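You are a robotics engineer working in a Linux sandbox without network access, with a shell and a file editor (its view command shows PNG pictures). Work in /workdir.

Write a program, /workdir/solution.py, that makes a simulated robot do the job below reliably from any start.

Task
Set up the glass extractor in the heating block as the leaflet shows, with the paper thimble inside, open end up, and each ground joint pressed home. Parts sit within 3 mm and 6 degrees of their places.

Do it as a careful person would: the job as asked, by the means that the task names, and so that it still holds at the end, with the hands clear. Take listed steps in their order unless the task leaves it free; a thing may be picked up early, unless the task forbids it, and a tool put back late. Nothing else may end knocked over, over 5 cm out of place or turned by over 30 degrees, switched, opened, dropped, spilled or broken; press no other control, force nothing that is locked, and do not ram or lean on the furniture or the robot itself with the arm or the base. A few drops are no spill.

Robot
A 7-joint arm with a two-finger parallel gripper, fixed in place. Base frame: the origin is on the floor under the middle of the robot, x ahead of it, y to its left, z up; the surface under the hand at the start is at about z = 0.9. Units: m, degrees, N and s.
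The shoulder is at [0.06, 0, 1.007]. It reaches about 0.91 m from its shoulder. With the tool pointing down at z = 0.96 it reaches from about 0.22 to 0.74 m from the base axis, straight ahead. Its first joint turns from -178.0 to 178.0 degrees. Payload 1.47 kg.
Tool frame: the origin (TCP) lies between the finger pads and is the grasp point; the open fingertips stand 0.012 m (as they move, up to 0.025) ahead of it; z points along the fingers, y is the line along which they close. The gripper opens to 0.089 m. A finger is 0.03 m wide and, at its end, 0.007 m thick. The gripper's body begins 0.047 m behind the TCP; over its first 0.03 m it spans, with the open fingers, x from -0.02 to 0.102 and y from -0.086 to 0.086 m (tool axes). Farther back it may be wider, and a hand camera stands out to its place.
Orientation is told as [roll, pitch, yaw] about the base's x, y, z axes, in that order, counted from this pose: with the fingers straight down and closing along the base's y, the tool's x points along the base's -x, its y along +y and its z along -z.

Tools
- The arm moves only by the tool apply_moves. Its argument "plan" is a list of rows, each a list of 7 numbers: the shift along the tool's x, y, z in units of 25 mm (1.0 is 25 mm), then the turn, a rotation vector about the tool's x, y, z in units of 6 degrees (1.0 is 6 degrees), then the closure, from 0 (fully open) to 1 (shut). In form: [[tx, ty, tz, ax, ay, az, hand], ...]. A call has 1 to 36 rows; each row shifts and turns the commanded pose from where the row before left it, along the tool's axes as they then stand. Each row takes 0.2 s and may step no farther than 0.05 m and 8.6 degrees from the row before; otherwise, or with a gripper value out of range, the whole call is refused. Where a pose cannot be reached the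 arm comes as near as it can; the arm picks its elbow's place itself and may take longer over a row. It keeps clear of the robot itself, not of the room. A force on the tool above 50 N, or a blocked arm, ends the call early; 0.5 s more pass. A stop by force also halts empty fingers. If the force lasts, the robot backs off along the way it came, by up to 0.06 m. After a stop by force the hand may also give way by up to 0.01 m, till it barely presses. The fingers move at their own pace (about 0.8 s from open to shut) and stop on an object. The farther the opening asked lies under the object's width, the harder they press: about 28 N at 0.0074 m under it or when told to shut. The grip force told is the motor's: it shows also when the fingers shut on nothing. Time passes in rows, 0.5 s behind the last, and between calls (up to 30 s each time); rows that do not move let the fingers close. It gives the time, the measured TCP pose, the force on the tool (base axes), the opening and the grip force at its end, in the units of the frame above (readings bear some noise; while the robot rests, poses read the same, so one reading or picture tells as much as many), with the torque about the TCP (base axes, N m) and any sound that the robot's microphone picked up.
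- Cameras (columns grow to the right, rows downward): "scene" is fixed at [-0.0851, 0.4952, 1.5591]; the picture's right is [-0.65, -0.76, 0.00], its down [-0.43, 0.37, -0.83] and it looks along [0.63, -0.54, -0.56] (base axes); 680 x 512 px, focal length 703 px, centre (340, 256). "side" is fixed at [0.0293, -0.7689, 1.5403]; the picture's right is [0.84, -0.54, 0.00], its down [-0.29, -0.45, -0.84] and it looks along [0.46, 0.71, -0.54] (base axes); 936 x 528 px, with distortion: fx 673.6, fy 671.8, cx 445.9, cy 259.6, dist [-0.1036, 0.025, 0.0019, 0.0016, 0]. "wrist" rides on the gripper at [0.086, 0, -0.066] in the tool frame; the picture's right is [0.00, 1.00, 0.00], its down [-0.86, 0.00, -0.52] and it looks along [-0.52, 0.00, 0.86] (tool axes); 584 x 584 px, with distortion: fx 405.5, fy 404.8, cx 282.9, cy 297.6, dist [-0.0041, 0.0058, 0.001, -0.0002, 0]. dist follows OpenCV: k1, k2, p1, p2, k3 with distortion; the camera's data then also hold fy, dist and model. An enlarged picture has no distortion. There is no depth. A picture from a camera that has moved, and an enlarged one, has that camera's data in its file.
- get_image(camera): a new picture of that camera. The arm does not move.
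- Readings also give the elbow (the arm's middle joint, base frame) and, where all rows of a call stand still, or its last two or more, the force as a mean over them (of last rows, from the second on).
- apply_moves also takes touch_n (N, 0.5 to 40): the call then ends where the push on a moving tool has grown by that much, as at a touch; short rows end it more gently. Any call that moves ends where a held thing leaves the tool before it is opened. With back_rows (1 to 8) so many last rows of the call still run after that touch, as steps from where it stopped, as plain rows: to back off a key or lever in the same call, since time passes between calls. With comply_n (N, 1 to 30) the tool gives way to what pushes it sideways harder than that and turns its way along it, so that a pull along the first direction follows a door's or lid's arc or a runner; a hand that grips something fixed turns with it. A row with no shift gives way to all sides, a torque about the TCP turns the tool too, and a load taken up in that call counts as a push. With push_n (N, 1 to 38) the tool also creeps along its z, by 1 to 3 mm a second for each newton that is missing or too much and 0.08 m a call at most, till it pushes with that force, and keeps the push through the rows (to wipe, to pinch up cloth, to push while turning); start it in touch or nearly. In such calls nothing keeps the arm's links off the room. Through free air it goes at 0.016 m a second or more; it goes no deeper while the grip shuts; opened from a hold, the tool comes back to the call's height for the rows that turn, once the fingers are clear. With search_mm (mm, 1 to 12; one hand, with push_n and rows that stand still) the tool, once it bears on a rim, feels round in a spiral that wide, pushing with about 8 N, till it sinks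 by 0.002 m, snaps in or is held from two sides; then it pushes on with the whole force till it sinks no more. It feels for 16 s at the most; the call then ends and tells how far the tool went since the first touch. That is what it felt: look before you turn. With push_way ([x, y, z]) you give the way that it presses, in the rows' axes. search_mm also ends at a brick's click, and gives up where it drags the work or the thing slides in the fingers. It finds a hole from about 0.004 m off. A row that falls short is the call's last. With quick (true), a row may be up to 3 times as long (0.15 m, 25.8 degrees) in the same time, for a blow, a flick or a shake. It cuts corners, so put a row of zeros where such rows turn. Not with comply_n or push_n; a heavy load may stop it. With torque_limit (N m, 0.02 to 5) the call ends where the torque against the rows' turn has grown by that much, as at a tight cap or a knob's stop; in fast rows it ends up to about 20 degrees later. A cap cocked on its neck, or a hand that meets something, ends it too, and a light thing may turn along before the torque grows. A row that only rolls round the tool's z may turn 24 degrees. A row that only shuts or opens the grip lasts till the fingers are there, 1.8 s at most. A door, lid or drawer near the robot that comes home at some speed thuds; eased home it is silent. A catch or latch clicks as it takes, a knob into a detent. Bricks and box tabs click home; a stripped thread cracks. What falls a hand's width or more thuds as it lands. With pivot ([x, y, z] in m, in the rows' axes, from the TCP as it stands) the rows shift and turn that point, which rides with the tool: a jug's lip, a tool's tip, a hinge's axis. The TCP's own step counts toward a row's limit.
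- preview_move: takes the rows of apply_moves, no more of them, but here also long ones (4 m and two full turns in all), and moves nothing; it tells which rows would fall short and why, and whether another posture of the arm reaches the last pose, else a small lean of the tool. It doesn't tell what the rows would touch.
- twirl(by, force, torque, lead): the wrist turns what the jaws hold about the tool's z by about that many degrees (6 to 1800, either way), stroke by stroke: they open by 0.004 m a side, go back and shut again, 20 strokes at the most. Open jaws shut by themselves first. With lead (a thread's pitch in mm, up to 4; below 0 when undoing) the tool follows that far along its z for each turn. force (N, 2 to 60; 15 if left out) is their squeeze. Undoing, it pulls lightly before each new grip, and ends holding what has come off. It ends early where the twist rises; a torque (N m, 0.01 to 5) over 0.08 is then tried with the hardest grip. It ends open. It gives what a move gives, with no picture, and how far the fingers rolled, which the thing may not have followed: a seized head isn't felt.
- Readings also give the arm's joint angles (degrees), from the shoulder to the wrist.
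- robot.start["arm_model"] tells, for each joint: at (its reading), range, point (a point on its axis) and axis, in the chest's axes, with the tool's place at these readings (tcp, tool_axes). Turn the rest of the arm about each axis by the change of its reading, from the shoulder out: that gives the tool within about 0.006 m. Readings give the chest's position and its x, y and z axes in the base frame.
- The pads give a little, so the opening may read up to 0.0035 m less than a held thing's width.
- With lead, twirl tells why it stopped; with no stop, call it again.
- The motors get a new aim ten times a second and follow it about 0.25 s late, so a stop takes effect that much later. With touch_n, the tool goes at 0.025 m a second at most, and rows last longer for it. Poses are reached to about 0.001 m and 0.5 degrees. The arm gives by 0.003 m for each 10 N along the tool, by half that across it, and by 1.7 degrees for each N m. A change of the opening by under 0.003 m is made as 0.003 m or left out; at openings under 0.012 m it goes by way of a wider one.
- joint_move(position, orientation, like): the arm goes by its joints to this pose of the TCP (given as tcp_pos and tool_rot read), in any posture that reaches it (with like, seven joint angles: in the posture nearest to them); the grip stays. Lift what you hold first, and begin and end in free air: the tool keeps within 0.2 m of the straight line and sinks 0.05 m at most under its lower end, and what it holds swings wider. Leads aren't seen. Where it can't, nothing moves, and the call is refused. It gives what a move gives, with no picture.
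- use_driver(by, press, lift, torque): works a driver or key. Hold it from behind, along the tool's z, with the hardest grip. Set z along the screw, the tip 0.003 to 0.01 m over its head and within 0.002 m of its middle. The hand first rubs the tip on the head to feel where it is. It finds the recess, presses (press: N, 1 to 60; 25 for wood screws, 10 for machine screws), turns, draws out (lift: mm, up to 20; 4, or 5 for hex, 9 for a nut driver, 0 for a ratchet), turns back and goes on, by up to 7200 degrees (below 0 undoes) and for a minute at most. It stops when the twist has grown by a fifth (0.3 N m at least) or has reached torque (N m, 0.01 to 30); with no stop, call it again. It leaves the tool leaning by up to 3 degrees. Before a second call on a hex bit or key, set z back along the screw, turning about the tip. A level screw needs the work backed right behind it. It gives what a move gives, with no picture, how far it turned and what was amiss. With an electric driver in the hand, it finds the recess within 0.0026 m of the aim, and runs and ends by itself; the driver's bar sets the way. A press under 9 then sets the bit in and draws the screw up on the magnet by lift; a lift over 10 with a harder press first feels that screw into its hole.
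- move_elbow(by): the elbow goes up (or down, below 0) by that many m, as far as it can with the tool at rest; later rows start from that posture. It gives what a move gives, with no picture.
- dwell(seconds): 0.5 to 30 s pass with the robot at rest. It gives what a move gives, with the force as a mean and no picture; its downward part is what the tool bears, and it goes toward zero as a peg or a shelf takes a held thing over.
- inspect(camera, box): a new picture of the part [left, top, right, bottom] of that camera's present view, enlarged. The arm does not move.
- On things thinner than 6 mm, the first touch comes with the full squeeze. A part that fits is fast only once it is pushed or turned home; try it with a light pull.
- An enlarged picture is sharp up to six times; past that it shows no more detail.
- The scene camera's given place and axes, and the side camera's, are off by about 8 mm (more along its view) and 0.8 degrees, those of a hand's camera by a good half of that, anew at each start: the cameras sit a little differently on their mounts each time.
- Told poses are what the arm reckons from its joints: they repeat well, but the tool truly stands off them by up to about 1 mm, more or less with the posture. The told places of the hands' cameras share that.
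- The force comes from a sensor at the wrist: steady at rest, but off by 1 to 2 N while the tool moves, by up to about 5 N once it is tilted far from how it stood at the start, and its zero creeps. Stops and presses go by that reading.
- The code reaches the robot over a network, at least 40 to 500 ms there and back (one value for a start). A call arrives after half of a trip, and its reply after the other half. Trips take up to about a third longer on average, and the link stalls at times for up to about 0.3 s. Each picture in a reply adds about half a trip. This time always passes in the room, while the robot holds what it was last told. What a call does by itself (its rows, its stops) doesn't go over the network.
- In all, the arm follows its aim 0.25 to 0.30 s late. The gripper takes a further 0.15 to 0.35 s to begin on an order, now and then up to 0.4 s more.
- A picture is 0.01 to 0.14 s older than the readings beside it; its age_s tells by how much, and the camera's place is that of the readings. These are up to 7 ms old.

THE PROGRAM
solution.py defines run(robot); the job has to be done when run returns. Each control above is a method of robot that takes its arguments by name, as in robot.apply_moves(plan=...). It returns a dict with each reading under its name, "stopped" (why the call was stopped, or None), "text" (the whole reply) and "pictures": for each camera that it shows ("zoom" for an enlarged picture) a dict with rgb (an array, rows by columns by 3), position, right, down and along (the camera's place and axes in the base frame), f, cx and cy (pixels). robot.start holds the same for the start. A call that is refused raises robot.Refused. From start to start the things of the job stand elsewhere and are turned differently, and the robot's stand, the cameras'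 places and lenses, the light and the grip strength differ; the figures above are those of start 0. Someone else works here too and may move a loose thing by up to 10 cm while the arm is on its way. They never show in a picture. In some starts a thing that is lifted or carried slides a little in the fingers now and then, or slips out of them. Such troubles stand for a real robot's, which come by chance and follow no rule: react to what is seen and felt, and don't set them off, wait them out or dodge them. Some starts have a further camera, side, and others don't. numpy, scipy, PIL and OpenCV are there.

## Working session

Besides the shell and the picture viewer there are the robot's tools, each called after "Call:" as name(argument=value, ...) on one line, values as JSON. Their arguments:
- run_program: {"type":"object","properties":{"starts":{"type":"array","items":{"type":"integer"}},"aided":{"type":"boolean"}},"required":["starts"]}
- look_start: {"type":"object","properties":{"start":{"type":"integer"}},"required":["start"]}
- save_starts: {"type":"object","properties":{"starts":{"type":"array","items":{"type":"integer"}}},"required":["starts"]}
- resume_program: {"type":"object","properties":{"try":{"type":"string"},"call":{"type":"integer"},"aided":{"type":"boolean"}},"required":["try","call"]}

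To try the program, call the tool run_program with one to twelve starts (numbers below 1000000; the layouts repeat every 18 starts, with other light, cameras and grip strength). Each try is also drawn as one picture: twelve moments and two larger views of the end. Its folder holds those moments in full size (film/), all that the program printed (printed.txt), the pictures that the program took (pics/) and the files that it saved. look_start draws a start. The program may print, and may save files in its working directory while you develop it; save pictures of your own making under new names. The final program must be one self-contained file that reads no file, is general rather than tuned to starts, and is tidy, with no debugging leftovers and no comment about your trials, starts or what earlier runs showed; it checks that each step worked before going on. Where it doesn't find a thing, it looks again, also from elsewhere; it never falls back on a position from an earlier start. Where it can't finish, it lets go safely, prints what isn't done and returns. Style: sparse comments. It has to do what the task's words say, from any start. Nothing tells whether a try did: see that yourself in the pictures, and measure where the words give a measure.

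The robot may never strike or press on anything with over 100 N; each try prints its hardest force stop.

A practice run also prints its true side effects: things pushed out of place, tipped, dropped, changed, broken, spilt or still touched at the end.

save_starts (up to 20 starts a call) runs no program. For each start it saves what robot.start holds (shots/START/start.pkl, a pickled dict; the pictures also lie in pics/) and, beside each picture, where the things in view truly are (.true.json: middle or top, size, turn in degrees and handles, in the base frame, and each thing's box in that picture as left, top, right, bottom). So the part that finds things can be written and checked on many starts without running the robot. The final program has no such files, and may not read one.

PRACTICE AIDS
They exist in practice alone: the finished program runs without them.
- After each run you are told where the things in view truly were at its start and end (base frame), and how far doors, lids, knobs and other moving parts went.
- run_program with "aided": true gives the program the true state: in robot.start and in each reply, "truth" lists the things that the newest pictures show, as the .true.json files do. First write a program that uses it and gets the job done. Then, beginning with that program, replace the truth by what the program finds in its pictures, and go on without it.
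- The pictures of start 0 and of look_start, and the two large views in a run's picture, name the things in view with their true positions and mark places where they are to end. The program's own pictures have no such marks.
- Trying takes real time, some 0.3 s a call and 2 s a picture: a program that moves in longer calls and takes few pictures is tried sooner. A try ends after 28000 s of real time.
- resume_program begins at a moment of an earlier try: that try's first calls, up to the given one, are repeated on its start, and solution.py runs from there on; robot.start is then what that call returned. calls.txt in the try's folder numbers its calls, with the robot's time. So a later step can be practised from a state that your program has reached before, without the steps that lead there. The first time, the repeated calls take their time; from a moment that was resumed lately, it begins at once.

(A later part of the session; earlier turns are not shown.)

```bash
cd /workdir && cmp solution.py tmp/final_v5.py && echo same && wc -l solution.py && ls runs | tail -15
```

```text
same
1724 solution.py
061_start131
062_start131
063_start131
064_start140
064_start141
064_start142
064_start143
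064_start144
064_start145
064_start146
064_start147
064_start148
064_start149
064_start150
064_start151
```

```bash
cd /workdir && sed -n 1,420p solution.py
```

```text
"""Builds the glass extractor in the heating block, as the leaflet shows.

Things are found by fitting edge models to pictures of the hand camera. A part that lies is stood up
first, then gripped anew so that it goes onto the stack with the turn that the leaflet gives it.
"""
import copy
import time
from collections import namedtuple
from contextlib import suppress
from itertools import product

import cv2
import numpy as np
from scipy.spatial.transform import Rotation

MM = 0.001
PERCENT = np.float32(0.01)
OPEN = 0.089
UP = np.array([0.0, 0.0, 1.0])
TOOL_DOWN = np.diag([-1.0, 1.0, -1.0])
RANDOM = np.random.default_rng(0)


class Trouble(Exception):
    """A step went wrong; the job is taken up again after a new look."""


def unit(v):
    v = np.asarray(v, float)
    return v / np.maximum(np.linalg.norm(v, axis=-1, keepdims=True), 1e-12)


def heading(angle):
    return np.stack([np.cos(angle), np.sin(angle), np.zeros_like(angle)], -1)


def azimuth(v):
    return np.arctan2(v[..., 1], v[..., 0])


def wrap(angle):
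    return (angle + np.pi) % (2 * np.pi) - np.pi


def circle(count):
    return np.arange(count) * 2 * np.pi / count


def grid(*axes):
    return [a.ravel() for a in np.meshgrid(*axes, indexing='ij')]


def frame(origin, z=UP, x=(1.0, 0.0, 0.0)):
    origin, z, x = np.broadcast_arrays(origin, unit(z), x)
    y = unit(np.cross(z, x))
    T = np.zeros(z.shape[:-1] + (4, 4))
    T[..., :3, :] = np.stack([np.cross(y, z), y, z, origin], -1)
    T[..., 3, 3] = 1
    return T


def shifted(T, by):
    T, by = np.broadcast_arrays(T, np.asarray(by, float)[..., None, [0, 1, 2, 0]])
    T = T.copy()
    T[..., :3, 3] += by[..., 0, :3]
    return T


def twisted(T, twist, pivot):
    """Shifts by twist[:3] and turns by twist[3:] about the pivot."""
    turn = Rotation.from_rotvec(twist[..., 3:]).as_matrix()
    out = np.broadcast_to(T, turn.shape[:-2] + (4, 4)).copy()
    out[..., :3, 3] -= pivot
    out[..., :3, :] = turn @ out[..., :3, :]
    out[..., :3, 3] += pivot + twist[..., :3]
    return out


def placed(T, points):
    return points @ np.swapaxes(T[..., :3, :3], -1, -2) + T[..., None, :3, 3]


def local(T, points):
    return (points - T[:3, 3]) @ T[:3, :3]


def turn_between(A, B):
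    return Rotation.from_matrix(np.swapaxes(A[..., :3, :3], -1, -2) @ B[..., :3, :3]).as_rotvec()


def rod_gap(points, a, b):
    t = np.clip(((points - a) * (b - a)).sum(-1) / ((b - a) ** 2).sum(-1), 0, 1)
    return np.linalg.norm(points - a - t[..., None] * (b - a), axis=-1)


def corner_distance(*gaps):
    return np.sqrt(sum(np.maximum(g, 0) ** 2 for g in gaps)) + np.minimum(np.max(gaps, 0), 0)


def tool_pose(reading):
    T = frame(reading['tcp_pos'])
    T[:3, :3] = Rotation.from_euler('xyz', reading['tool_rot'], degrees=True).as_matrix() @ TOOL_DOWN
    return T


def tool_angles(T):
    turn = T[:3, :3] @ TOOL_DOWN
    yaw = azimuth(turn[:, 0])
    rest = frame(0.0, UP, heading(yaw))[:3, :3].T @ turn
    return np.degrees([np.arctan2(-rest[1, 2], rest[1, 1]), np.arctan2(-rest[2, 0], rest[0, 0]), yaw]).tolist()


def freedom(shifts=(), turns=()):
    """Rows of twists; each is one standard deviation of a way in which a thing may be off."""
    return np.array([[*v, 0, 0, 0] for v in shifts] + [[0, 0, 0, *v] for v in turns], float)


class Shape:
    """What is seen of a thing: sharp edges, round walls with an outline, and coloured spots. Given in mm."""

    def __init__(self, name, middle, glass=False):
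        self.name, self.glass = name, glass
        self.middle = np.array([[0, 0, middle * MM]])
        self.edges = np.zeros((0, 13))
        self.walls = np.zeros((0, 11))
        self.spots, self.rods = [], []

    @property
    def span(self):
        return np.linalg.norm(self.skin - self.middle, axis=1).max()

    @property
    def usual_weight(self):
        walls = np.where(self.walls[:, 9] == 0, 1, 0.6) @ np.maximum(self.walls[:, 10], 0)
        return self.edges[:, 12].sum() * (0.8 if self.glass else 1) + walls

    def colourless(self):
        shape = copy.copy(self)
        shape.spots = []
        return shape

    def edge(self, points, tangents, face_a, face_b, weight):
        rows = np.hstack(np.broadcast_arrays(points * MM, tangents, face_a, face_b))
        self.edges = np.vstack([self.edges, np.c_[rows, np.full(len(rows), weight)]])

    def line(self, a, b, face_a, face_b, step=12, weight=1.0):
        a, b = np.array(a, float), np.array(b, float)
        count = max(2, round(np.linalg.norm(b - a) / step))
        self.edge(a + np.outer((np.arange(count) + 0.5) / count, b - a), unit(b - a), face_a, face_b, weight)

    def arc(self, radius, height, face_a, face_b, weight=1.0, angles=None, x=0):
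        angles = circle(round(8 + radius * 0.7)) if angles is None else angles
        out = heading(angles)
        self.edge(out * radius + [x, 0, height], np.cross(UP, out), out * face_a[0] + UP * face_a[1],
                  out * face_b[0] + UP * face_b[1], weight)

    def wall(self, a, b, radius_a, radius_b, weight=1.0, hidden_within=0, step=6):
        a, b = np.array(a, float), np.array(b, float)
        length = np.linalg.norm(b - a)
        count, slope = max(1, round(length / step)), (radius_b - radius_a) / length
        for t, side in zip(*grid((np.arange(count) + 0.5) / count, [-1, 1])):
            centre, radius = a + t * (b - a), radius_a + t * (radius_b - radius_a)
            row = [*centre * MM, *unit(b - a), radius * MM, slope, side, hidden_within * MM, weight]
            self.walls = np.vstack([self.walls, row])

    def lathe(self, profile):
        """Profile of (radius, height, weight of the edge there), from the foot up."""
        corners = np.array([(0, profile[0][1], 0), *profile, (0, profile[-1][1], 0)], float)
        steps = np.diff(corners[:, :2], axis=0)
        faces = unit(np.c_[steps[:, 1], -steps[:, 0]])
        for i, (radius, height, weight) in enumerate(profile):
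            if weight:
                self.arc(radius, height, faces[i], faces[i + 1], weight)
            if steps[i + 1, 1] > 2.5:
                self.wall((0, 0, height), (0, 0, corners[i + 2, 1]), radius, corners[i + 2, 0])

    def spot(self, colour, points, weight, either=1):
        """Of each group of so many points, one has to show the colour."""
        self.spots.append((colour, np.array(points, float) * MM, weight, either))

    def outline(self, eye, every=1):
        """Points, tangents and weights as seen from each eye, all in the thing's own frame."""
        eye = eye[:, None].astype(np.float32)
        edges, walls = self.edges[::every].astype(np.float32), self.walls[::every].astype(np.float32)
        sight = eye - edges[:, :3]
        facing = np.maximum(*(np.einsum('nmk,mk->nm', sight, face) for face in (edges[:, 6:9], edges[:, 9:12]))) > 0
        edge_weight = edges[:, 12] * np.where(facing, np.float32(1), np.float32(0.4 * self.glass))

        centre, axis, (radius, slope, side, hidden, weight) = walls[:, :3], walls[:, 3:6], walls[:, 6:].T
        sight = eye - centre
        along = np.einsum('nmk,mk->nm', sight, axis)
        across = sight - along[..., None] * axis
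        reach = np.sqrt(np.einsum('nmk,nmk->nm', across, across)) + 1e-9
        cos = (radius + slope * along) / reach
        sin = side * np.sqrt(np.maximum(1 - cos ** 2, 0))
        out = (cos / reach)[..., None] * across + (sin / reach)[..., None] * np.cross(axis, across)
        points = centre + radius[:, None] * out
        wall_weight = weight * (np.abs(cos) < 0.95) * np.minimum(2.5 * reach / np.hypot(reach, along), 1) ** 2
        if hidden.any():
            ray = eye - points
            last = (np.clip(eye[..., 2], 0, 2 * self.middle[0, 2]) - points[..., 2]) / (ray[..., 2] + 1e-9)
            nearest = np.clip(-(points * ray)[..., :2].sum(-1) / ((ray[..., :2] ** 2).sum(-1) + 1e-9), 0, last)
            wall_weight *= np.linalg.norm((points + nearest[..., None] * ray)[..., :2], axis=-1) >= hidden
        shape = (len(eye), len(edges), 3)
        return (np.concatenate([np.broadcast_to(edges[:, :3], shape), points], 1),
                np.concatenate([np.broadcast_to(edges[:, 3:6], shape), axis + slope[:, None] * out], 1),
                np.concatenate([edge_weight, wall_weight], 1))


class Part(Shape):
    """A round part whose z runs from its foot to its top, with rods (a, b, radius) standing out from it."""

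    def __init__(self, name, profile, glass=False, rods=()):
        super().__init__(name, profile[-1][1] / 2, glass)
        self.lathe(profile)
        self.radii, self.heights = np.array(profile, float)[:, :2].T * MM
        self.length, self.radius = self.heights[-1], self.radii.max()
        self.rods = [(np.array(a) * MM, np.array(b) * MM, radius * MM) for a, b, radius in rods]
        heights = np.linspace(0, self.length, 13)
        self.spine = np.c_[np.outer(heights, UP), np.interp(heights, self.heights, self.radii)][1:-1]
        skin = [heading(circle(10)) * np.interp(h, self.heights, self.radii) + UP * h for h in heights]
        self.skin = np.vstack(skin + [np.linspace(a, b, 4) + radius * way for a, b, radius in self.rods
                                      for way in np.vstack([np.eye(3), -np.eye(3)])])
        # What tells the part's turn about its axis while it lies, and while it stands.
        self.arms = self.pointer = self.branches(rods, [(0, 1.0)])
        self.fallen = self

    def topple(self):
        """Sets how the part looks on its side: any line passes for a rim then, but only walls end where it does."""
        self.fallen = copy.copy(self)
        self.fallen.edges, self.fallen.spots = self.edges * np.r_[np.ones(12), 0.3], list(self.spots)
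        for start in (-28, self.length / MM + 4):
            self.fallen.wall((0, 0, start), (0, 0, start + 24), self.radius / MM, self.radius / MM, -0.6)
        return self.fallen

    def branches(self, rods, layers):
        """The outlines of rods alone; each layer lies so far outside them and has a weight."""
        shape = Shape(self.name, self.length / 2 / MM)
        shape.skin = self.skin
        for (a, b, radius), (beyond, weight) in product(rods, layers):
            shape.wall(a, b, radius + beyond, radius + beyond, weight, self.radius / MM + 1, step=3)
        return shape

    def rod_distance(self, points):
        return np.min([np.ones(points.shape[:-1])] + [rod_gap(points, a, b) - radius for a, b, radius in self.rods], 0)

    def distance(self, points):
        height = points[..., 2]
        side = np.hypot(points[..., 0], points[..., 1]) - np.interp(height, self.heights, self.radii)
        return np.minimum(corner_distance(side, np.maximum(-height, height - self.length)), self.rod_distance(points))


class Holder(Shape):
    HALF = np.array([120, 40, 18]) * MM

    def __init__(self):
        super().__init__('holder', 18)
        corners = [(-120, -40), (120, -40), (120, 40), (-120, 40)]
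        for a, b in zip(corners, corners[1:] + corners[:1]):
            out = np.cross(unit([b[0] - a[0], b[1] - a[1], 0]), UP)
            self.line((*a, 36), (*b, 36), UP, out)
        self.arc(12.7, 36, (0, 1), (0, 1), x=-85)
        self.arc(16, 36, (0, 1), (0, 1))
        self.spot('wood', [(x, y, 36) for x, y in zip(*grid([-108, -45, 45, 108], [-28, 28]))], 0.5)
        self.spot('dark', [(x + side, 0, 36) for x in (-85, 0) for side in (-6, 6)], 0.4)
        self.skin = np.array([(*c, z) for c in corners for z in (0, 36)]) * MM

    def distance(self, points):
        return corner_distance(*np.moveaxis(np.abs(points - self.middle[0]) - self.HALF, -1, 0))


class Leaflet(Shape):
    """A card that leans back towards its +y, with two rows of four panels."""
    FOOT, SLOPE, FACE = np.array([0, -96, 6.5]), np.array([0, 0.5, 0.866]), np.array([0, -0.866, 0.5])

    def __init__(self):
        super().__init__('leaflet', 60)
        for x, high in [(-210, 140), (210, 140)] + [(x, 200) for x in np.linspace(-201, 201, 5)]:
            self.line(self.at(x, 7), self.at(x, high), self.FACE, self.FACE, step=20)
        for up in (0, 7, 137):
            self.line(self.at(-205, up), self.at(205, up), self.FACE, self.FACE, step=20)
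        for a, b in zip(circle(10), circle(10) + 0.3):
            self.line(*(self.at(151 + 45 * np.cos(t), 63 + 45 * np.sin(t)) for t in (a, b)), self.FACE, self.FACE)
        self.spot('blue', [self.at(-50, 70), self.at(-14, 126)], 0.25)
        blank = grid([-190, -115, -85, -15, 15, 88, 110, 195], [18, 100])
        self.spot('white', [self.at(x, up) for x, up in zip(*blank)], 0.5)
        self.skin = np.array([self.at(x, up) for x, up in zip(*grid([-214, 214], [-8, 300]))]) * MM

    def at(self, x, up):
        return self.FOOT + up * self.SLOPE + [x, 0, 0]

    def distance(self, points):
        x, y, z = np.moveaxis(points, -1, 0)
        return corner_distance(np.abs(x) - 0.21, (points - self.FOOT * MM) @ self.FACE, z - 0.268, -0.096 - y) - 0.002


HOLDER, LEAFLET = Holder(), Leaflet()

BLOCK = Part('heating block', [(60, 0, 0), (60, 44, 0), (58, 46, 1), (31, 46, 1)])
BLOCK.spot('white', heading(circle(8)) * 45 + UP * 46, 0.3)

FLASK = Part('flask', [(25.5, 0, 0), (26.8, 1.5, 0.6), (28, 3, 0), (28, 38, 0.3), (23.7, 52, 0), (13.7, 63, 0),
                       (14.5, 83, 0), (15.5, 85, 1.5)], glass=True)
FLASK.arc(13, 85, (0, 1), (-1, 0), 1.2)
FLASK.arc(12.4, 60.5, (0, 1), (-1, 0), 0.6)
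FLASK.topple().spot('glints', [(0, 0, s) for s in np.linspace(5, 82, 7)], 0.2)

THIMBLE = Part('thimble', [(11.5, 0, 0), (13.5, 4, 0), (13.5, 60, 1)])
THIMBLE.arc(11.3, 60, (0, 1), (0, 1))
THIMBLE.topple().spot('glints', [(0, 0, s) for s in np.linspace(12, 42, 5)], -0.3)
THIMBLE.fallen.arc(11.5, 0, (0, -1), (0.9, -0.4), 0.4)
THIMBLE.fallen.wall((0, 0, 0), (0, 0, 3), 11.5, 13, step=1)
THIMBLE.fallen.wall((0, 0, 57), (0, 0, 60), 13.5, 13.5, step=1)
THIMBLE.arc(11.3, 49.3, (-1, 0), (-1, 0), 0.5)
THIMBLE.spot('green', [(0, 0, 55)], 0.25)

SIDE_ARM = [((19, 0, 27.5), (29.4, 0, 37.5), 4), ((29.4, 0, 37.5), (29.4, 0, 84), 4), ((29.4, 0, 84), (19, 0, 92), 4)]
SIPHON = [((-23, -2.7, 31), (-23, -2.7, 82), 2), ((-23, 2.7, 40), (-23, 2.7, 82), 2)]
BODY = Part('extractor body', [(8.8, 0, 0.6), (10.7, 2.5, 0), (11.7, 22, 0), (15, 22, 0), (16.4, 23.5, 0.6),
                               (18.5, 27, 0), (19.2, 118, 0), (20.4, 120, 1)], glass=True, rods=SIDE_ARM + SIPHON)
# Glass shows many edges within its outline, so the lack of one just outside it counts too.
BODY.pointer = BODY.branches(SIDE_ARM, [(0, 1.0), (1.8, -0.6)])
BODY.arms.spot('teal', [(0, 0, s) for s in np.linspace(20, 100, 9)], -0.4)
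BODY.arc(16.8, 120, (0, 1), (-1, 0), 0.8)
BODY.arc(16, 31.8, (0, 1), (1, 0), 0.4)
BODY.spot('glints', [(0, 0, s) for s in np.linspace(6, 114, 10)], 0.3)
for a, b in ((-30, 12), (128, 164)):
    BODY.wall((0, 0, a), (0, 0, b), 19, 19, -1.0)


NOZZLES = [((0, a, s), (0, b, s), r) for s in (35.5, 81) for a, b, r in ((19, 31, 6), (31, 44, 3.5))]
CONDENSER = Part('condenser', [(11.8, 0, 0.6), (13.8, 2.5, 0), (14.7, 22, 0), (18.9, 22, 0.4), (18.9, 92.5, 0.7),
                               (9.2, 101.7, 0.5), (10, 117.5, 0), (10.8, 119, 1)], glass=True, rods=NOZZLES)
CONDENSER.arc(8.8, 119, (0, 1), (-1, 0), 0.7)
CONDENSER.spot('teal', [(0, 0, s) for s in np.linspace(33, 83, 8)], 0.4)
CONDENSER.spot('red', [25 * out + s * UP for s in (35.5, 81) for out in heading(circle(10))], 0.3, either=10)
CONDENSER.arms.spot('red', [(0, 25, 35.5), (0, 25, 81)], 0.4)

TUBE = Part('drying tube', [(4.8, 0, 0.4), (6, 1.5, 0), (7.2, 15, 0), (10.6, 15.3, 0), (12.8, 17.7, 0.3),
                            (12.8, 42, 0.5), (12.8, 44.3, 0.8), (12.8, 53, 1), (11, 55, 1.3)])
TUBE.spot('blue', [13 * out + s * UP for s in (33, 43) for out in heading(circle(8))], 0.25, either=16)
TUBE.topple().spot('blue', [(0, 0, s) for s in (22, 30, 38)], 0.2)
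TUBE.spot('white', [(0, 0, 55)], 0.1)

PARTS = [FLASK, BODY, THIMBLE, CONDENSER, TUBE]
# What each part goes onto, how high its foot then is on that, and how deep it dips in.
SEATS = {FLASK: (BLOCK, 0.014, 0.032), BODY: (FLASK, 0.063, 0.022), THIMBLE: (BODY, 0.034, 0.046),
         CONDENSER: (BODY, 0.098, 0.022), TUBE: (CONDENSER, 0.104, 0.015)}
JOINTS = {BODY: 1, CONDENSER: 2, TUBE: 3}
HOLES = {BODY: (-0.085, 0, 0.014), CONDENSER: (0, 0, 0.014), TUBE: (0.08, 0, 0.021)}
# Where the fingers may take a part: the height that they stay beyond, towards which end, the width there,
# and how poorly that holds it while it is level.
GRIPS = {FLASK: [(0.066, 1, 0.031, 0), (0.02, 1, 0.056, 0), (0.006, 1, 0.056, 0), (0.04, -1, 0.056, 0)],
         BODY: [(0.097, 1, 0.0408, 0), (0.105, 1, 0.0408, 1), (0.021, -1, 0.0234, 1), (0.014, -1, 0.0228, 2)],
         THIMBLE: [(0.048, 1, 0.027, 0), (0.043, 1, 0.027, 0), (0.02, 1, 0.027, 0), (0.025, -1, 0.027, 0)],
         CONDENSER: [(0.103, 1, 0.0216, 3), (0.0433, 1, 0.0378, 0), (0.021, -1, 0.0294, 1), (0.014, -1, 0.0288, 2)],
         TUBE: [(0.028, 1, 0.026, 0), (0.03, -1, 0.026, 1)]}


class View:
    """A picture with its camera; doubt is how far (m) the camera may truly be from where it is thought."""

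    def __init__(self, picture, mount_error=np.eye(4), table_colour=None, hidden=(), doubt=0.0004):
        self.rgb = picture['rgb']
        self.told = frame(picture['position'], picture['along'], picture['right'])
        self.camera = self.told @ mount_error
        self.f, self.centre, self.doubt = picture['f'], np.array([picture['cx'], picture['cy']]) - 0.5, doubt
        self.size = np.array(self.rgb.shape[1::-1])
        self.packed = cv2.GaussianBlur(self.rgb.astype(np.uint16) * 256, (0, 0), 0.8)
        self.noise = max(float(np.median(np.abs(self.gradients()[0][::2, ::2]))) * 1.5, 0.25)
        self.table_colour = np.median(self.logarithm()[::2, ::2], (0, 1)) if table_colour is None else table_colour
        self.hidden = list(hidden)
        self.cover_only([])

    def logarithm(self):
        return np.log(self.packed / np.float32(256) + 3)

    def gradients(self):
        return [cv2.Sobel(self.packed, cv2.CV_32F, *way, scale=1 / 2048) for way in ((1, 0), (0, 1))]

    def sample(self, pixels):
        return cv2.remap(self.packed, pixels.astype(np.float32), None, cv2.INTER_LINEAR,
                         borderMode=cv2.BORDER_REPLICATE) / np.float32(256)

    def project(self, points):
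        p = local(self.camera, points)
        return self.f * p[..., :2] / np.maximum(p[..., 2:], 0.02) + self.centre

    def aim_at(self, level):
        return self.camera[:3, 3] + self.camera[:3, 2] * (level - self.camera[2, 3]) / self.camera[2, 2]

    def scale(self, point):
        return self.f / max(local(self.camera, point)[2], 0.05)

    def shows(self, points):
        u, v = np.round(self.project(points)).astype(int).T
        inside = (u >= 0) & (v >= 0) & (u < self.size[0]) & (v < self.size[1])
        return inside & (self.covered[np.clip(v, 0, self.size[1] - 1), np.clip(u, 0, self.size[0] - 1)] == 0)

    def cover_only(self, outlines):
        """Leaves the robot and what each of these sets of points spans out of account."""
        self.covered, self.cache = np.zeros(self.rgb.shape[:2], np.uint8), {}
        for points in self.hidden + outlines:
            points = points[local(self.camera, points)[:, 2] > 0.02]
            if len(points) > 2:
                hull = cv2.convexHull(np.clip(self.project(points), -9999, 9999).astype(np.int32))
                cv2.fillConvexPoly(self.covered, hull, 1)
                cv2.polylines(self.covered, [hull], True, 1, 7)

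    def colour(self, name):
        r, g, b = np.moveaxis(self.logarithm() - np.float32(self.table_colour), -1, 0)
        red, blue = r - g, b - g
        tests = {'wood': (red - 0.1, -blue - 0.15, 0.7 - red),
                 'red': ((red - 0.45) / 2,),
                 'blue': ((blue - red - 0.5) / 3, (b + 1.3) / 3),
                 'teal': ((-red - 0.06) * 1.5, blue + 0.25, 0.7 - g),
                 'green': (-red - 0.07, (-blue - 0.1) / 2),
                 'white': (blue - 0.05,),
                 'dark': ((np.median(r[::4, ::4]) - r - 0.9) / 3,)}
        return np.clip(np.min(tests[name], 0) / 0.1, 0, 1)
```

View /workdir/runs/064_start147/film.png

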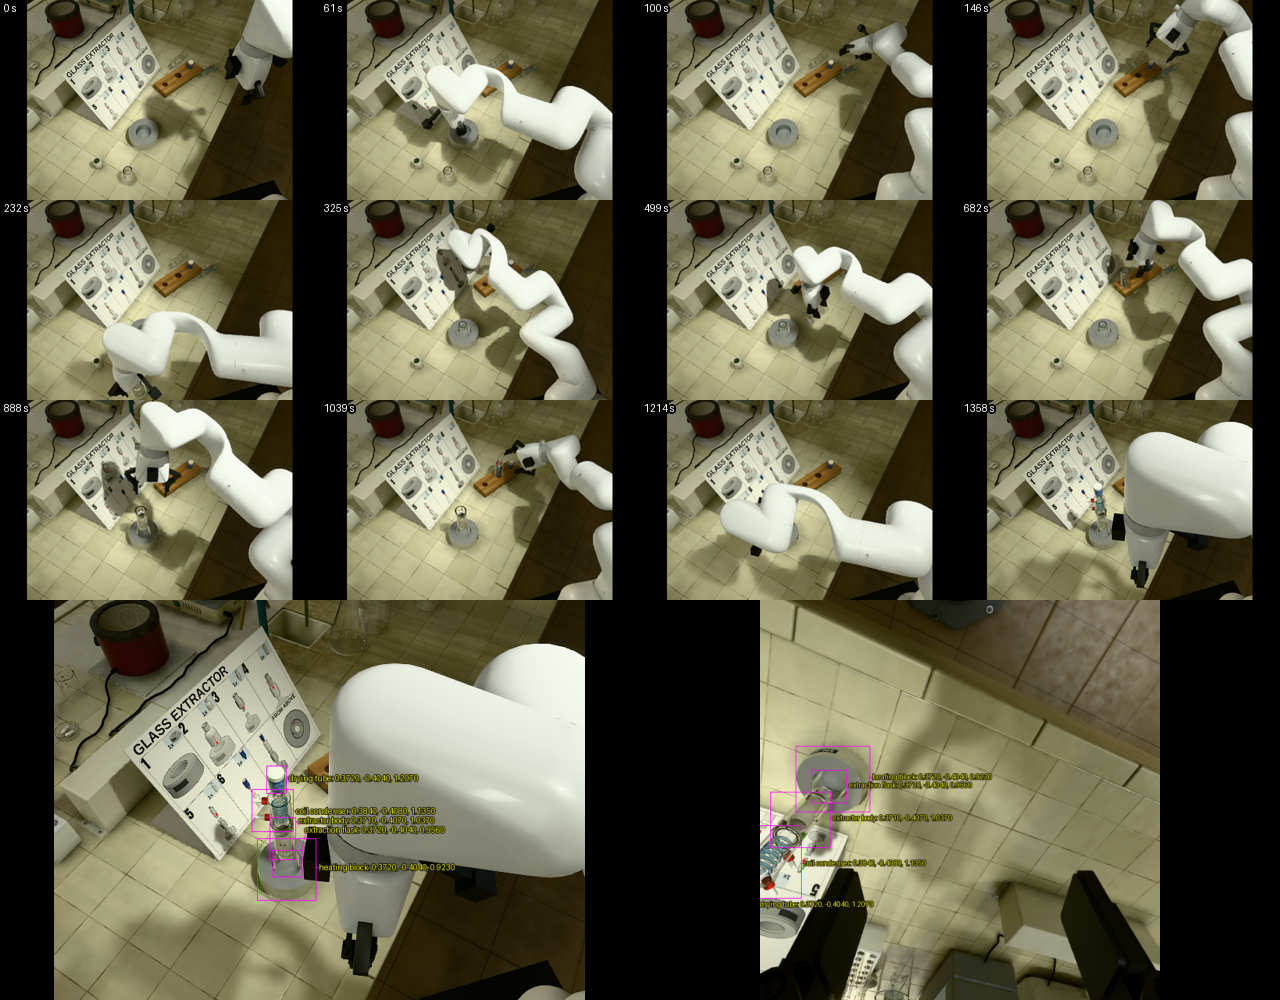

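```bash
cd /workdir && ls runs/064_start147 runs/064_start147/film | head -40; cat runs/064_start146/printed.txt; echo ----; cat runs/064_start147/printed.txt; echo; grep -n '#' solution.py | head -40
```

```text
runs/064_start147:
calls.txt
film
film.png
pics
printed.txt
solution.py

runs/064_start147/film:
00_0s.png
01_61s.png
02_100s.png
03_146s.png
04_232s.png
05_325s.png
06_499s.png
07_682s.png
08_888s.png
09_1039s.png
10_1214s.png
11_1358s.png
Setback: the fingers missed the flask.
The extractor is set up.
----
Setback: the extractor body slipped out of the fingers.
Setback: the extractor body slipped out of the fingers.
Setback: the condenser slipped out of the fingers.
The extractor is set up.

224:        # What tells the part's turn about its axis while it lies, and while it stands.
321:# Glass shows many edges within its outline, so the lack of one just outside it counts too.
346:# What each part goes onto, how high its foot then is on that, and how deep it dips in.
351:# Where the fingers may take a part: the height that they stay beyond, towards which end, the width there,
352:# and how poorly that holds it while it is level.
632:        # A straight elbow or wrist is singular, and near that a joint move may end in quite another posture.
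798:# Joint moves are kept short, as a long one may swing round into another posture.
965:# Guesses per square metre, and how far (mm) one may be off to be still of use.
1104:            # Its ends look alike once a part lies on it, and a shift does not turn it round.
1124:            # Glints lead to the body, but any glass has them, so they are no proof of it.
1291:# Poses to put a part in, with their costs, how deep it dips in there, and from how high it is let down.
1469:        # A thimble that is cocked between the pads jumps aside when it is let go, so it is gripped dead centre.
1502:        # Colours find a part that has moved far, but only its edges tell whether it has moved at all.
1583:        # The condenser cannot be turned by itself once it is fast, so it is pressed only after a look at its turn.
```

Call:
run_program(starts=[152,153,154,155,156,157,158,159,160,161,162,163])

```text
start 152: the program ran to its end; ended at 825 s after 519 calls; force stops 0; side effects: none; picture: runs/065_start152/film.png
truly, at the start (base frame, m): heating block middle [0.509, 0.129, 0.923], turned 94.0 degrees; extraction flask middle [0.462, 0.275, 0.942], turned 127.0 degrees; paper thimble middle [0.54, 0.317, 0.93], turned -2.0 degrees; extractor body middle [0.447, -0.086, 0.918], turned -13.0 degrees; coil condenser middle [0.634, -0.177, 0.915], turned -172.0 degrees; drying tube middle [0.566, -0.226, 0.948], turned -85.0 degrees
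truly, at the end (base frame, m): heating block middle [0.509, 0.129, 0.923], turned 94.0 degrees; extraction flask middle [0.508, 0.128, 0.956], turned 112.0 degrees; paper thimble middle [0.509, 0.129, 1.041], turned -8.0 degrees; extractor body middle [0.508, 0.132, 1.037], turned 94.0 degrees; coil condenser middle [0.496, 0.128, 1.135], turned 94.0 degrees; drying tube middle [0.508, 0.128, 1.207], turned -40.0 degrees
truly, parts that move: jet pump knob turns from 0 (shut) to 180 (open) degrees: 0 at the start, 0 to 0 on the way, 0 at the end
The extractor is set up.

start 153: the program ran to its end; ended at 894 s after 537 calls; force stops 0; side effects: none; picture: runs/065_start153/film.png
truly, at the start (base frame, m): heating block middle [0.586, 0.079, 0.923], turned -107.0 degrees; extraction flask middle [0.457, 0.034, 0.942], turned -4.0 degrees; paper thimble middle [0.61, 0.362, 0.93], turned -116.0 degrees; extractor body middle [0.707, -0.287, 0.918], turned -65.0 degrees; coil condenser middle [0.473, 0.123, 0.915], turned -89.0 degrees; drying tube middle [0.63, -0.217, 0.948], turned -89.0 degrees; glassware holder middle [0.628, -0.137, 0.918], turned -89.0 degrees
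truly, at the end (base frame, m): heating block middle [0.586, 0.079, 0.923], turned -107.0 degrees; extraction flask middle [0.586, 0.079, 0.956], turned -4.0 degrees; paper thimble middle [0.586, 0.077, 1.041], turned -134.0 degrees; extractor body middle [0.585, 0.075, 1.037], turned -105.0 degrees; coil condenser middle [0.598, 0.076, 1.135], turned -106.0 degrees; drying tube middle [0.586, 0.079, 1.207], turned -59.0 degrees
truly, parts that move: jet pump knob turns from 0 (shut) to 180 (open) degrees: 0 at the start, 0 to 0 on the way, 0 at the end
The extractor is set up.

start 154: the program ran to its end; ended at 786 s after 535 calls; force stops 0; side effects: none; picture: runs/065_start154/film.png
truly, at the start (base frame, m): heating block middle [0.544, 0.027, 0.923], turned -13.0 degrees; extraction flask middle [0.575, 0.197, 0.942], turned -39.0 degrees; paper thimble middle [0.473, 0.182, 0.93], turned -30.0 degrees; extractor body middle [0.383, -0.148, 0.917], turned -13.0 degrees; coil condenser middle [0.485, -0.346, 0.918], turned 69.0 degrees; drying tube middle [0.428, -0.283, 0.948], turned -99.0 degrees; glassware holder middle [0.441, -0.204, 0.918], turned -99.0 degrees; leaflet middle [0.79, -0.094, 1.033], turned -88.0 degrees
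truly, at the end (base frame, m): heating block middle [0.544, 0.027, 0.923], turned -13.0 degrees; extraction flask middle [0.544, 0.027, 0.956], turned -54.0 degrees; paper thimble middle [0.543, 0.026, 1.041], turned -46.0 degrees; extractor body middle [0.548, 0.026, 1.037], turned -13.0 degrees; coil condenser middle [0.547, 0.039, 1.135], turned -14.0 degrees; drying tube middle [0.544, 0.027, 1.207], turned -55.0 degrees
The extractor is set up.

start 155: the program ran to its end; ended at 675 s after 501 calls; force stops 0; side effects: none; picture: runs/065_start155/film.png
truly, at the start (base frame, m): heating block middle [0.47, 0.011, 0.923], turned -107.0 degrees; extraction flask middle [0.597, 0.24, 0.942], turned 119.0 degrees; paper thimble middle [0.582, -0.051, 0.93], turned -88.0 degrees; extractor body middle [0.481, 0.213, 0.918], turned 118.0 degrees; coil condenser middle [0.617, 0.03, 0.915], turned -61.0 degrees; drying tube middle [0.542, -0.31, 0.948], turned -97.0 degrees; glassware holder middle [0.552, -0.23, 0.918], turned -97.0 degrees
truly, at the end (base frame, m): heating block middle [0.47, 0.011, 0.923], turned -107.0 degrees; extraction flask middle [0.47, 0.01, 0.956], turned 89.0 degrees; paper thimble middle [0.47, 0.01, 1.041], turned -79.0 degrees; extractor body middle [0.469, 0.006, 1.037], turned -107.0 degrees; coil condenser middle [0.482, 0.006, 1.135], turned -108.0 degrees; drying tube middle [0.47, 0.01, 1.207], turned -68.0 degrees
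The extractor is set up.

start 156: the program ran to its end; ended at 1005 s after 711 calls; force stops 0; side effects: none; picture: runs/065_start156/film.png
truly, at the start (base frame, m): heating block middle [0.538, 0.044, 0.923], turned -129.0 degrees; extraction flask middle [0.612, 0.219, 0.942], turned -130.0 degrees; paper thimble middle [0.489, 0.352, 0.93], turned -126.0 degrees; extractor body middle [0.594, -0.3, 0.918], turned 139.0 degrees; coil condenser middle [0.46, -0.175, 0.915], turned 40.0 degrees; drying tube middle [0.513, -0.321, 0.948], turned -105.0 degrees
truly, at the end (base frame, m): heating block middle [0.538, 0.044, 0.923], turned -129.0 degrees; extraction flask middle [0.539, 0.043, 0.956], turned -145.0 degrees; paper thimble middle [0.539, 0.043, 1.041], turned -153.0 degrees; extractor body middle [0.536, 0.04, 1.037], turned -129.0 degrees; coil condenser middle [0.548, 0.035, 1.135], turned -129.0 degrees; drying tube middle [0.539, 0.043, 1.207], turned -71.0 degrees
Setback: the condenser slipped out of the fingers.
The extractor is set up.

start 157: the program ran to its end; ended at 1264 s after 912 calls; force stops 0; side effects: none; picture: runs/065_start157/film.png
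truly, at the start (base frame, m): heating block middle [0.472, 0.169, 0.923], turned 10.0 degrees; extraction flask middle [0.574, 0.31, 0.942], turned 86.0 degrees; paper thimble middle [0.491, 0.298, 0.93], turned 27.0 degrees; extractor body middle [0.572, -0.28, 0.918], turned 61.0 degrees; coil condenser middle [0.541, 0.015, 0.915], turned -143.0 degrees; drying tube middle [0.552, -0.195, 0.948], turned -69.0 degrees; glassware holder middle [0.524, -0.121, 0.918], turned -69.0 degrees
truly, at the end (base frame, m): heating block middle [0.472, 0.169, 0.923], turned 10.0 degrees; extraction flask middle [0.472, 0.168, 0.956], turned 68.0 degrees; paper thimble middle [0.471, 0.169, 1.041], turned -33.0 degrees; extractor body middle [0.475, 0.169, 1.037], turned 10.0 degrees; coil condenser middle [0.47, 0.18, 1.135], turned 9.0 degrees; drying tube middle [0.472, 0.168, 1.207], turned -32.0 degrees
truly, parts that move: jet pump knob turns from 0 (shut) to 180 (open) degrees: 0 at the start, 0 to 0 on the way, 0 at the end
Setback: the extractor body slipped out of the fingers.
Setback: the thimble slipped out of the fingers.
Setback: the thimble is no longer in its place.
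The extractor is set up.

start 158: the program ran to its end; ended at 1224 s after 885 calls; force stops 0; side effects: none; picture: runs/065_start158/film.png
truly, at the start (base frame, m): heating block middle [0.447, 0.195, 0.923], turned -146.0 degrees; extraction flask middle [0.634, 0.401, 0.942], turned 114.0 degrees; paper thimble middle [0.572, 0.032, 0.93], turned -74.0 degrees; extractor body middle [0.385, -0.16, 0.918], turned 4.0 degrees; coil condenser middle [0.374, -0.04, 0.92], turned 17.0 degrees; drying tube middle [0.455, -0.162, 0.948], turned -89.0 degrees; glassware holder middle [0.454, -0.082, 0.918], turned -89.0 degrees
truly, at the end (base frame, m): heating block middle [0.447, 0.195, 0.923], turned -146.0 degrees; extraction flask middle [0.446, 0.195, 0.956], turned 100.0 degrees; paper thimble middle [0.446, 0.195, 1.041], turned -41.0 degrees; extractor body middle [0.443, 0.193, 1.037], turned -145.0 degrees; coil condenser middle [0.453, 0.185, 1.135], turned -146.0 degrees; drying tube middle [0.446, 0.195, 1.207], turned -44.0 degrees
Setback: the condenser slipped out of the fingers.
Setback: the condenser slipped out of the fingers.
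Setback: the condenser slipped out of the fingers.
The extractor is set up.

start 159: the program ran to its end; ended at 696 s after 523 calls; force stops 0; side effects: none; picture: runs/065_start159/film.png
truly, at the start (base frame, m): heating block middle [0.515, 0.009, 0.923], turned 72.0 degrees; extraction flask middle [0.534, 0.189, 0.942], turned 147.0 degrees; paper thimble middle [0.663, 0.21, 0.93], turned -98.0 degrees; extractor body middle [0.672, -0.136, 0.918], turned -142.0 degrees; coil condenser middle [0.699, -0.015, 0.919], turned 147.0 degrees; drying tube middle [0.603, -0.346, 0.948], turned -91.0 degrees
truly, at the end (base frame, m): heating block middle [0.515, 0.009, 0.923], turned 72.0 degrees; extraction flask middle [0.515, 0.01, 0.956], turned 132.0 degrees; paper thimble middle [0.515, 0.01, 1.041], turned -124.0 degrees; extractor body middle [0.516, 0.013, 1.037], turned 71.0 degrees; coil condenser middle [0.503, 0.014, 1.135], turned 71.0 degrees; drying tube middle [0.515, 0.01, 1.207], turned -62.0 degrees
The extractor is set up.

start 160: the program ran to its end; ended at 800 s after 539 calls; force stops 0; side effects: none; picture: runs/065_start160/film.png
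truly, at the start (base frame, m): heating block middle [0.571, 0.134, 0.923], turned 169.0 degrees; extraction flask middle [0.542, 0.268, 0.942], turned -25.0 degrees; paper thimble middle [0.412, 0.108, 0.93], turned 155.0 degrees; extractor body middle [0.438, -0.008, 0.918], turned -74.0 degrees; coil condenser middle [0.654, -0.165, 0.915], turned -13.0 degrees; drying tube middle [0.55, -0.21, 0.948], turned -90.0 degrees; glassware holder middle [0.55, -0.13, 0.918], turned -90.0 degrees
truly, at the end (base frame, m): heating block middle [0.571, 0.134, 0.923], turned 169.0 degrees; extraction flask middle [0.571, 0.134, 0.956], turned -41.0 degrees; paper thimble middle [0.57, 0.135, 1.041], turned 169.0 degrees; extractor body middle [0.567, 0.134, 1.037], turned 169.0 degrees; coil condenser middle [0.568, 0.121, 1.135], turned 170.0 degrees; drying tube middle [0.571, 0.134, 1.207], turned -45.0 degrees
truly, parts that move: jet pump knob turns from 0 (shut) to 180 (open) degrees: 0 at the start, 0 to 0 on the way, 0 at the end
The extractor is set up.

start 161: the program ran to its end; ended at 1511 s after 1115 calls; force stops 0; side effects: none; picture: runs/065_start161/film.png
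truly, at the start (base frame, m): heating block middle [0.646, 0.152, 0.923], turned -145.0 degrees; extraction flask middle [0.459, -0.092, 0.942], turned -151.0 degrees; paper thimble middle [0.606, 0.28, 0.93], turned 29.0 degrees; extractor body middle [0.512, 0.255, 0.918], turned 66.0 degrees; coil condenser middle [0.693, 0.027, 0.916], turned -49.0 degrees; drying tube middle [0.587, -0.208, 0.948], turned -95.0 degrees; glassware holder middle [0.595, -0.128, 0.918], turned -95.0 degrees
truly, at the end (base frame, m): heating block middle [0.646, 0.152, 0.923], turned -145.0 degrees; extraction flask middle [0.646, 0.152, 0.956], turned -121.0 degrees; paper thimble middle [0.646, 0.152, 1.041], turned 30.0 degrees; extractor body middle [0.643, 0.15, 1.037], turned -145.0 degrees; coil condenser middle [0.653, 0.142, 1.135], turned -145.0 degrees; drying tube middle [0.646, 0.152, 1.207], turned -5.0 degrees
Setback: the extractor body slipped out of the fingers.
Setback: the extractor body slipped out of the fingers.
Setback: the extractor body slipped out of the fingers.
The extractor is set up.

start 162: the program ran to its end; ended at 802 s after 564 calls; force stops 0; side effects: none; picture: runs/065_start162/film.png
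truly, at the start (base frame, m): heating block middle [0.53, -0.064, 0.923], turned -91.0 degrees; extraction flask middle [0.454, 0.128, 0.942], turned 47.0 degrees; paper thimble middle [0.341, 0.145, 0.93], turned -100.0 degrees; extractor body middle [0.625, -0.334, 0.918], turned 114.0 degrees; coil condenser middle [0.404, -0.078, 0.915], turned 15.0 degrees; drying tube middle [0.521, -0.375, 0.948], turned -101.0 degrees; glassware holder middle [0.536, -0.297, 0.918], turned -101.0 degrees
truly, at the end (base frame, m): heating block middle [0.53, -0.064, 0.923], turned -91.0 degrees; extraction flask middle [0.531, -0.064, 0.956], turned 18.0 degrees; paper thimble middle [0.529, -0.066, 1.041], turned -146.0 degrees; extractor body middle [0.53, -0.068, 1.037], turned -91.0 degrees; coil condenser middle [0.543, -0.065, 1.135], turned -91.0 degrees; drying tube middle [0.531, -0.064, 1.207], turned -71.0 degrees
truly, parts that move: jet pump knob turns from 0 (shut) to 180 (open) degrees: 0 at the start, 0 to 0 on the way, 0 at the end
The extractor is set up.

start 163: the program ran to its end; ended at 868 s after 623 calls; force stops 0; side effects: none; picture: runs/065_start163/film.png
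truly, at the start (base frame, m): heating block middle [0.476, -0.062, 0.923], turned 96.0 degrees; extraction flask middle [0.554, 0.327, 0.942], turned -40.0 degrees; paper thimble middle [0.54, 0.185, 0.93], turned 21.0 degrees; extractor body middle [0.628, 0.094, 0.918], turned -32.0 degrees; coil condenser middle [0.522, 0.051, 0.915], turned -48.0 degrees; drying tube middle [0.617, -0.258, 0.948], turned -85.0 degrees; glassware holder middle [0.609, -0.178, 0.918], turned -85.0 degrees
truly, at the end (base frame, m): heating block middle [0.476, -0.062, 0.923], turned 96.0 degrees; extraction flask middle [0.475, -0.062, 0.956], turned -83.0 degrees; paper thimble middle [0.475, -0.062, 1.041], turned -14.0 degrees; extractor body middle [0.475, -0.058, 1.037], turned 97.0 degrees; coil condenser middle [0.463, -0.063, 1.135], turned 97.0 degrees; drying tube middle [0.475, -0.062, 1.207], turned -70.0 degrees
truly, parts that move: jet pump knob turns from 0 (shut) to 180 (open) degrees: 0 at the start, 0 to 0 on the way, 0 at the end
Setback: the extractor body slipped out of the fingers.
The extractor is set up.
```

View /workdir/runs/065_start157/film.png

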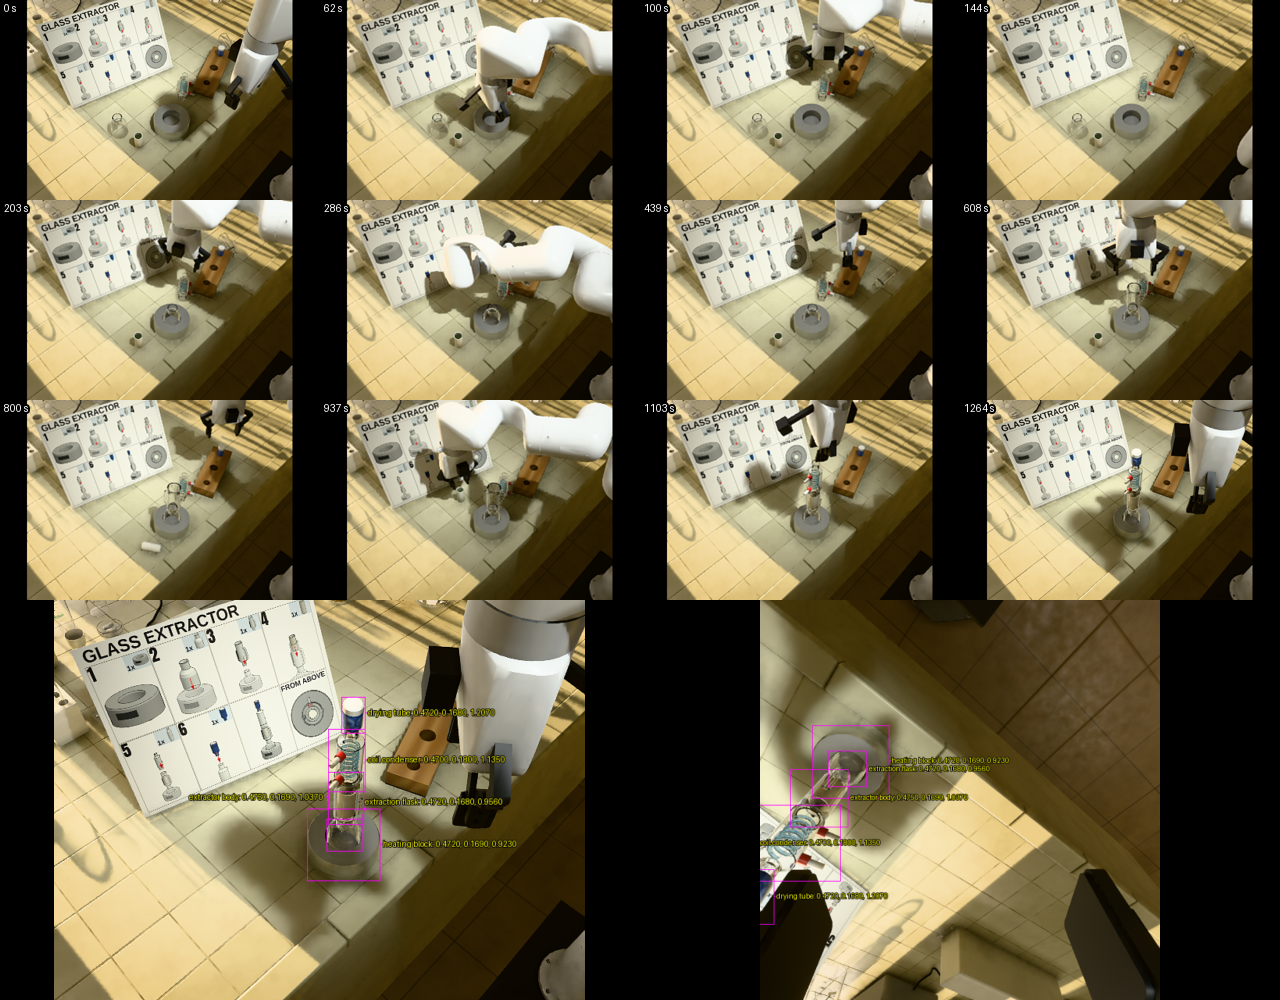

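```bash
cd /workdir && cat tmp/t96.py; echo ------; cat tmp/t108.py; echo ------; grep -n "no longer in its place" -B25 -A12 solution.py | head -90; ls runs/065_start157/pics | wc -l; head -5 runs/065_start157/calls.txt
```

```text
import glob,re,sys,json,numpy as np
from PIL import Image,ImageDraw
run=sys.argv[1]; t0,t1=float(sys.argv[2]),float(sys.argv[3]); step=int(sys.argv[4]) if len(sys.argv)>4 else 1
calls=[l.split() for l in open(f'runs/{run}/calls.txt')]
ins=[(int(c[0]),float(c[1])) for c in calls if c[-1]=='inspect']
pics=sorted(glob.glob(f'runs/{run}/pics/*_zoom.png'),key=lambda f:int(f.split('/')[-1].split('_')[0]))
print(len(ins),len(pics))
sel=[(c,t,p) for (c,t),p in zip(ins,pics) if t0<=t<=t1][::step]
print(len(sel)); sel=sel[:int(sys.argv[5]) if len(sys.argv)>5 else 48]
n=12 if len(sel)>48 else 8 if len(sel)>24 else 6; s=1600//n
W=Image.new('RGB',(n*s,(len(sel)+n-1)//n*s))
for i,(c,t,p) in enumerate(sel):
    im=Image.open(p).convert('RGB'); im.thumbnail((s,s))
    im=Image.fromarray((255*(np.asarray(im)/255)**0.7).astype(np.uint8))
    ImageDraw.Draw(im).text((2,2),f'{c} {t:.0f}s',fill=(255,0,0)); W.paste(im,(i%n*s,i//n*s))
W.save('tmp/a.png')
------
import glob,sys,numpy as np
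from PIL import Image,ImageDraw
run=sys.argv[1]; want=[int(a) for a in sys.argv[2:]]
calls=[l.split() for l in open(f'runs/{run}/calls.txt')]
ins=[int(c[0]) for c in calls if c[-1]=='inspect']
pics=sorted(glob.glob(f'runs/{run}/pics/*_zoom.png'),key=lambda f:int(f.split('/')[-1].split('_')[0]))
P=dict(zip(ins,pics)); n=3; s=520
W=Image.new('RGB',(n*s,(len(want)+n-1)//n*s))
for i,c in enumerate(want):
    im=Image.open(P[c]).convert('RGB'); im.thumbnail((s,s))
    im=Image.fromarray((255*(np.asarray(im)/255)**0.7).astype(np.uint8))
    ImageDraw.Draw(im).text((2,2),f'{c}',fill=(255,0,0)); W.paste(im,(i%n*s,i//n*s))
W.save('tmp/a.png')
------
1413-    def __init__(self, robot):
1414-        super().__init__(robot)
1415-        self.surveyed, self.done, self.doubted = False, 0, []
1416-
1417-    def lift(self, by, **options):
1418-        return self.slide(shifted(self.tool, UP * by), **options)
1419-
1420-    def centred(self, T):
1421-        """A part's pose in the tool frame once the jaws have shut on it."""
1422-        in_hand = np.linalg.inv(self.tool) @ T
1423-        if abs(in_hand[1, 2]) < 0.7:
1424-            in_hand = frame(in_hand[:3, 3] * [1, 0, 1], in_hand[:3, 2] * [1, 0, 1], in_hand[:3, 0])
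1425-        return in_hand
1426-
1427-    def views_of(self, shape, T, beyond=0.0):
1428-        centre, span = middle(shape, T), shape.span + beyond
1429-        return [self.picture_of(centre, span + 0.025),
1430-                *(self.picture_from(camera, centre, span + 0.03) for camera in self.fixed)]
1431-
1432-    def miss(self, shape, elsewhere=()):
1433-        """Breaks off for a thing that seems to have moved, unless a closer look has already cleared such a doubt."""
1434-        place = self.bench.poses[shape][:3, 3]
1435-        if not any(np.linalg.norm(place - cleared) < 0.005 for cleared in self.doubted):
1436-            self.doubted.append(place)
1437-            self.bench.ghosts += [(shape, T) for T in elsewhere]
1438:            raise Trouble(f'the {shape.name} is no longer in its place')
1439-
1440-    def expect(self, part, views):
1441-        T = self.bench.poses[part]
1442-        model = part if upright(T) else part.fallen
1443-        score = climb(model, T[None], views, np.array([2, 1.4, 1]) * MM)[1][0]
1444-        if score < (0.12 if model is part else 0.22):
1445-            self.miss(part)
1446-
1447-    def expect_block(self):
1448-        T = self.bench.poses[BLOCK]
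1449-        views = self.views_of(BLOCK, T, 0.07)
1450-        poses, scores = search(BLOCK, standing(self.spots([T[:3, 3]], 0.11, 1e5)), views, 5 * MM)
452
1 1.7 s joint_move
2 3.5 s joint_move
3 5.2 s joint_move
4 5.5 s inspect
5 5.8 s inspect
```

```bash
cd /workdir && python3 tmp/t96.py 065_start157 850 1020 1 48
```

```text
223 223
31
```

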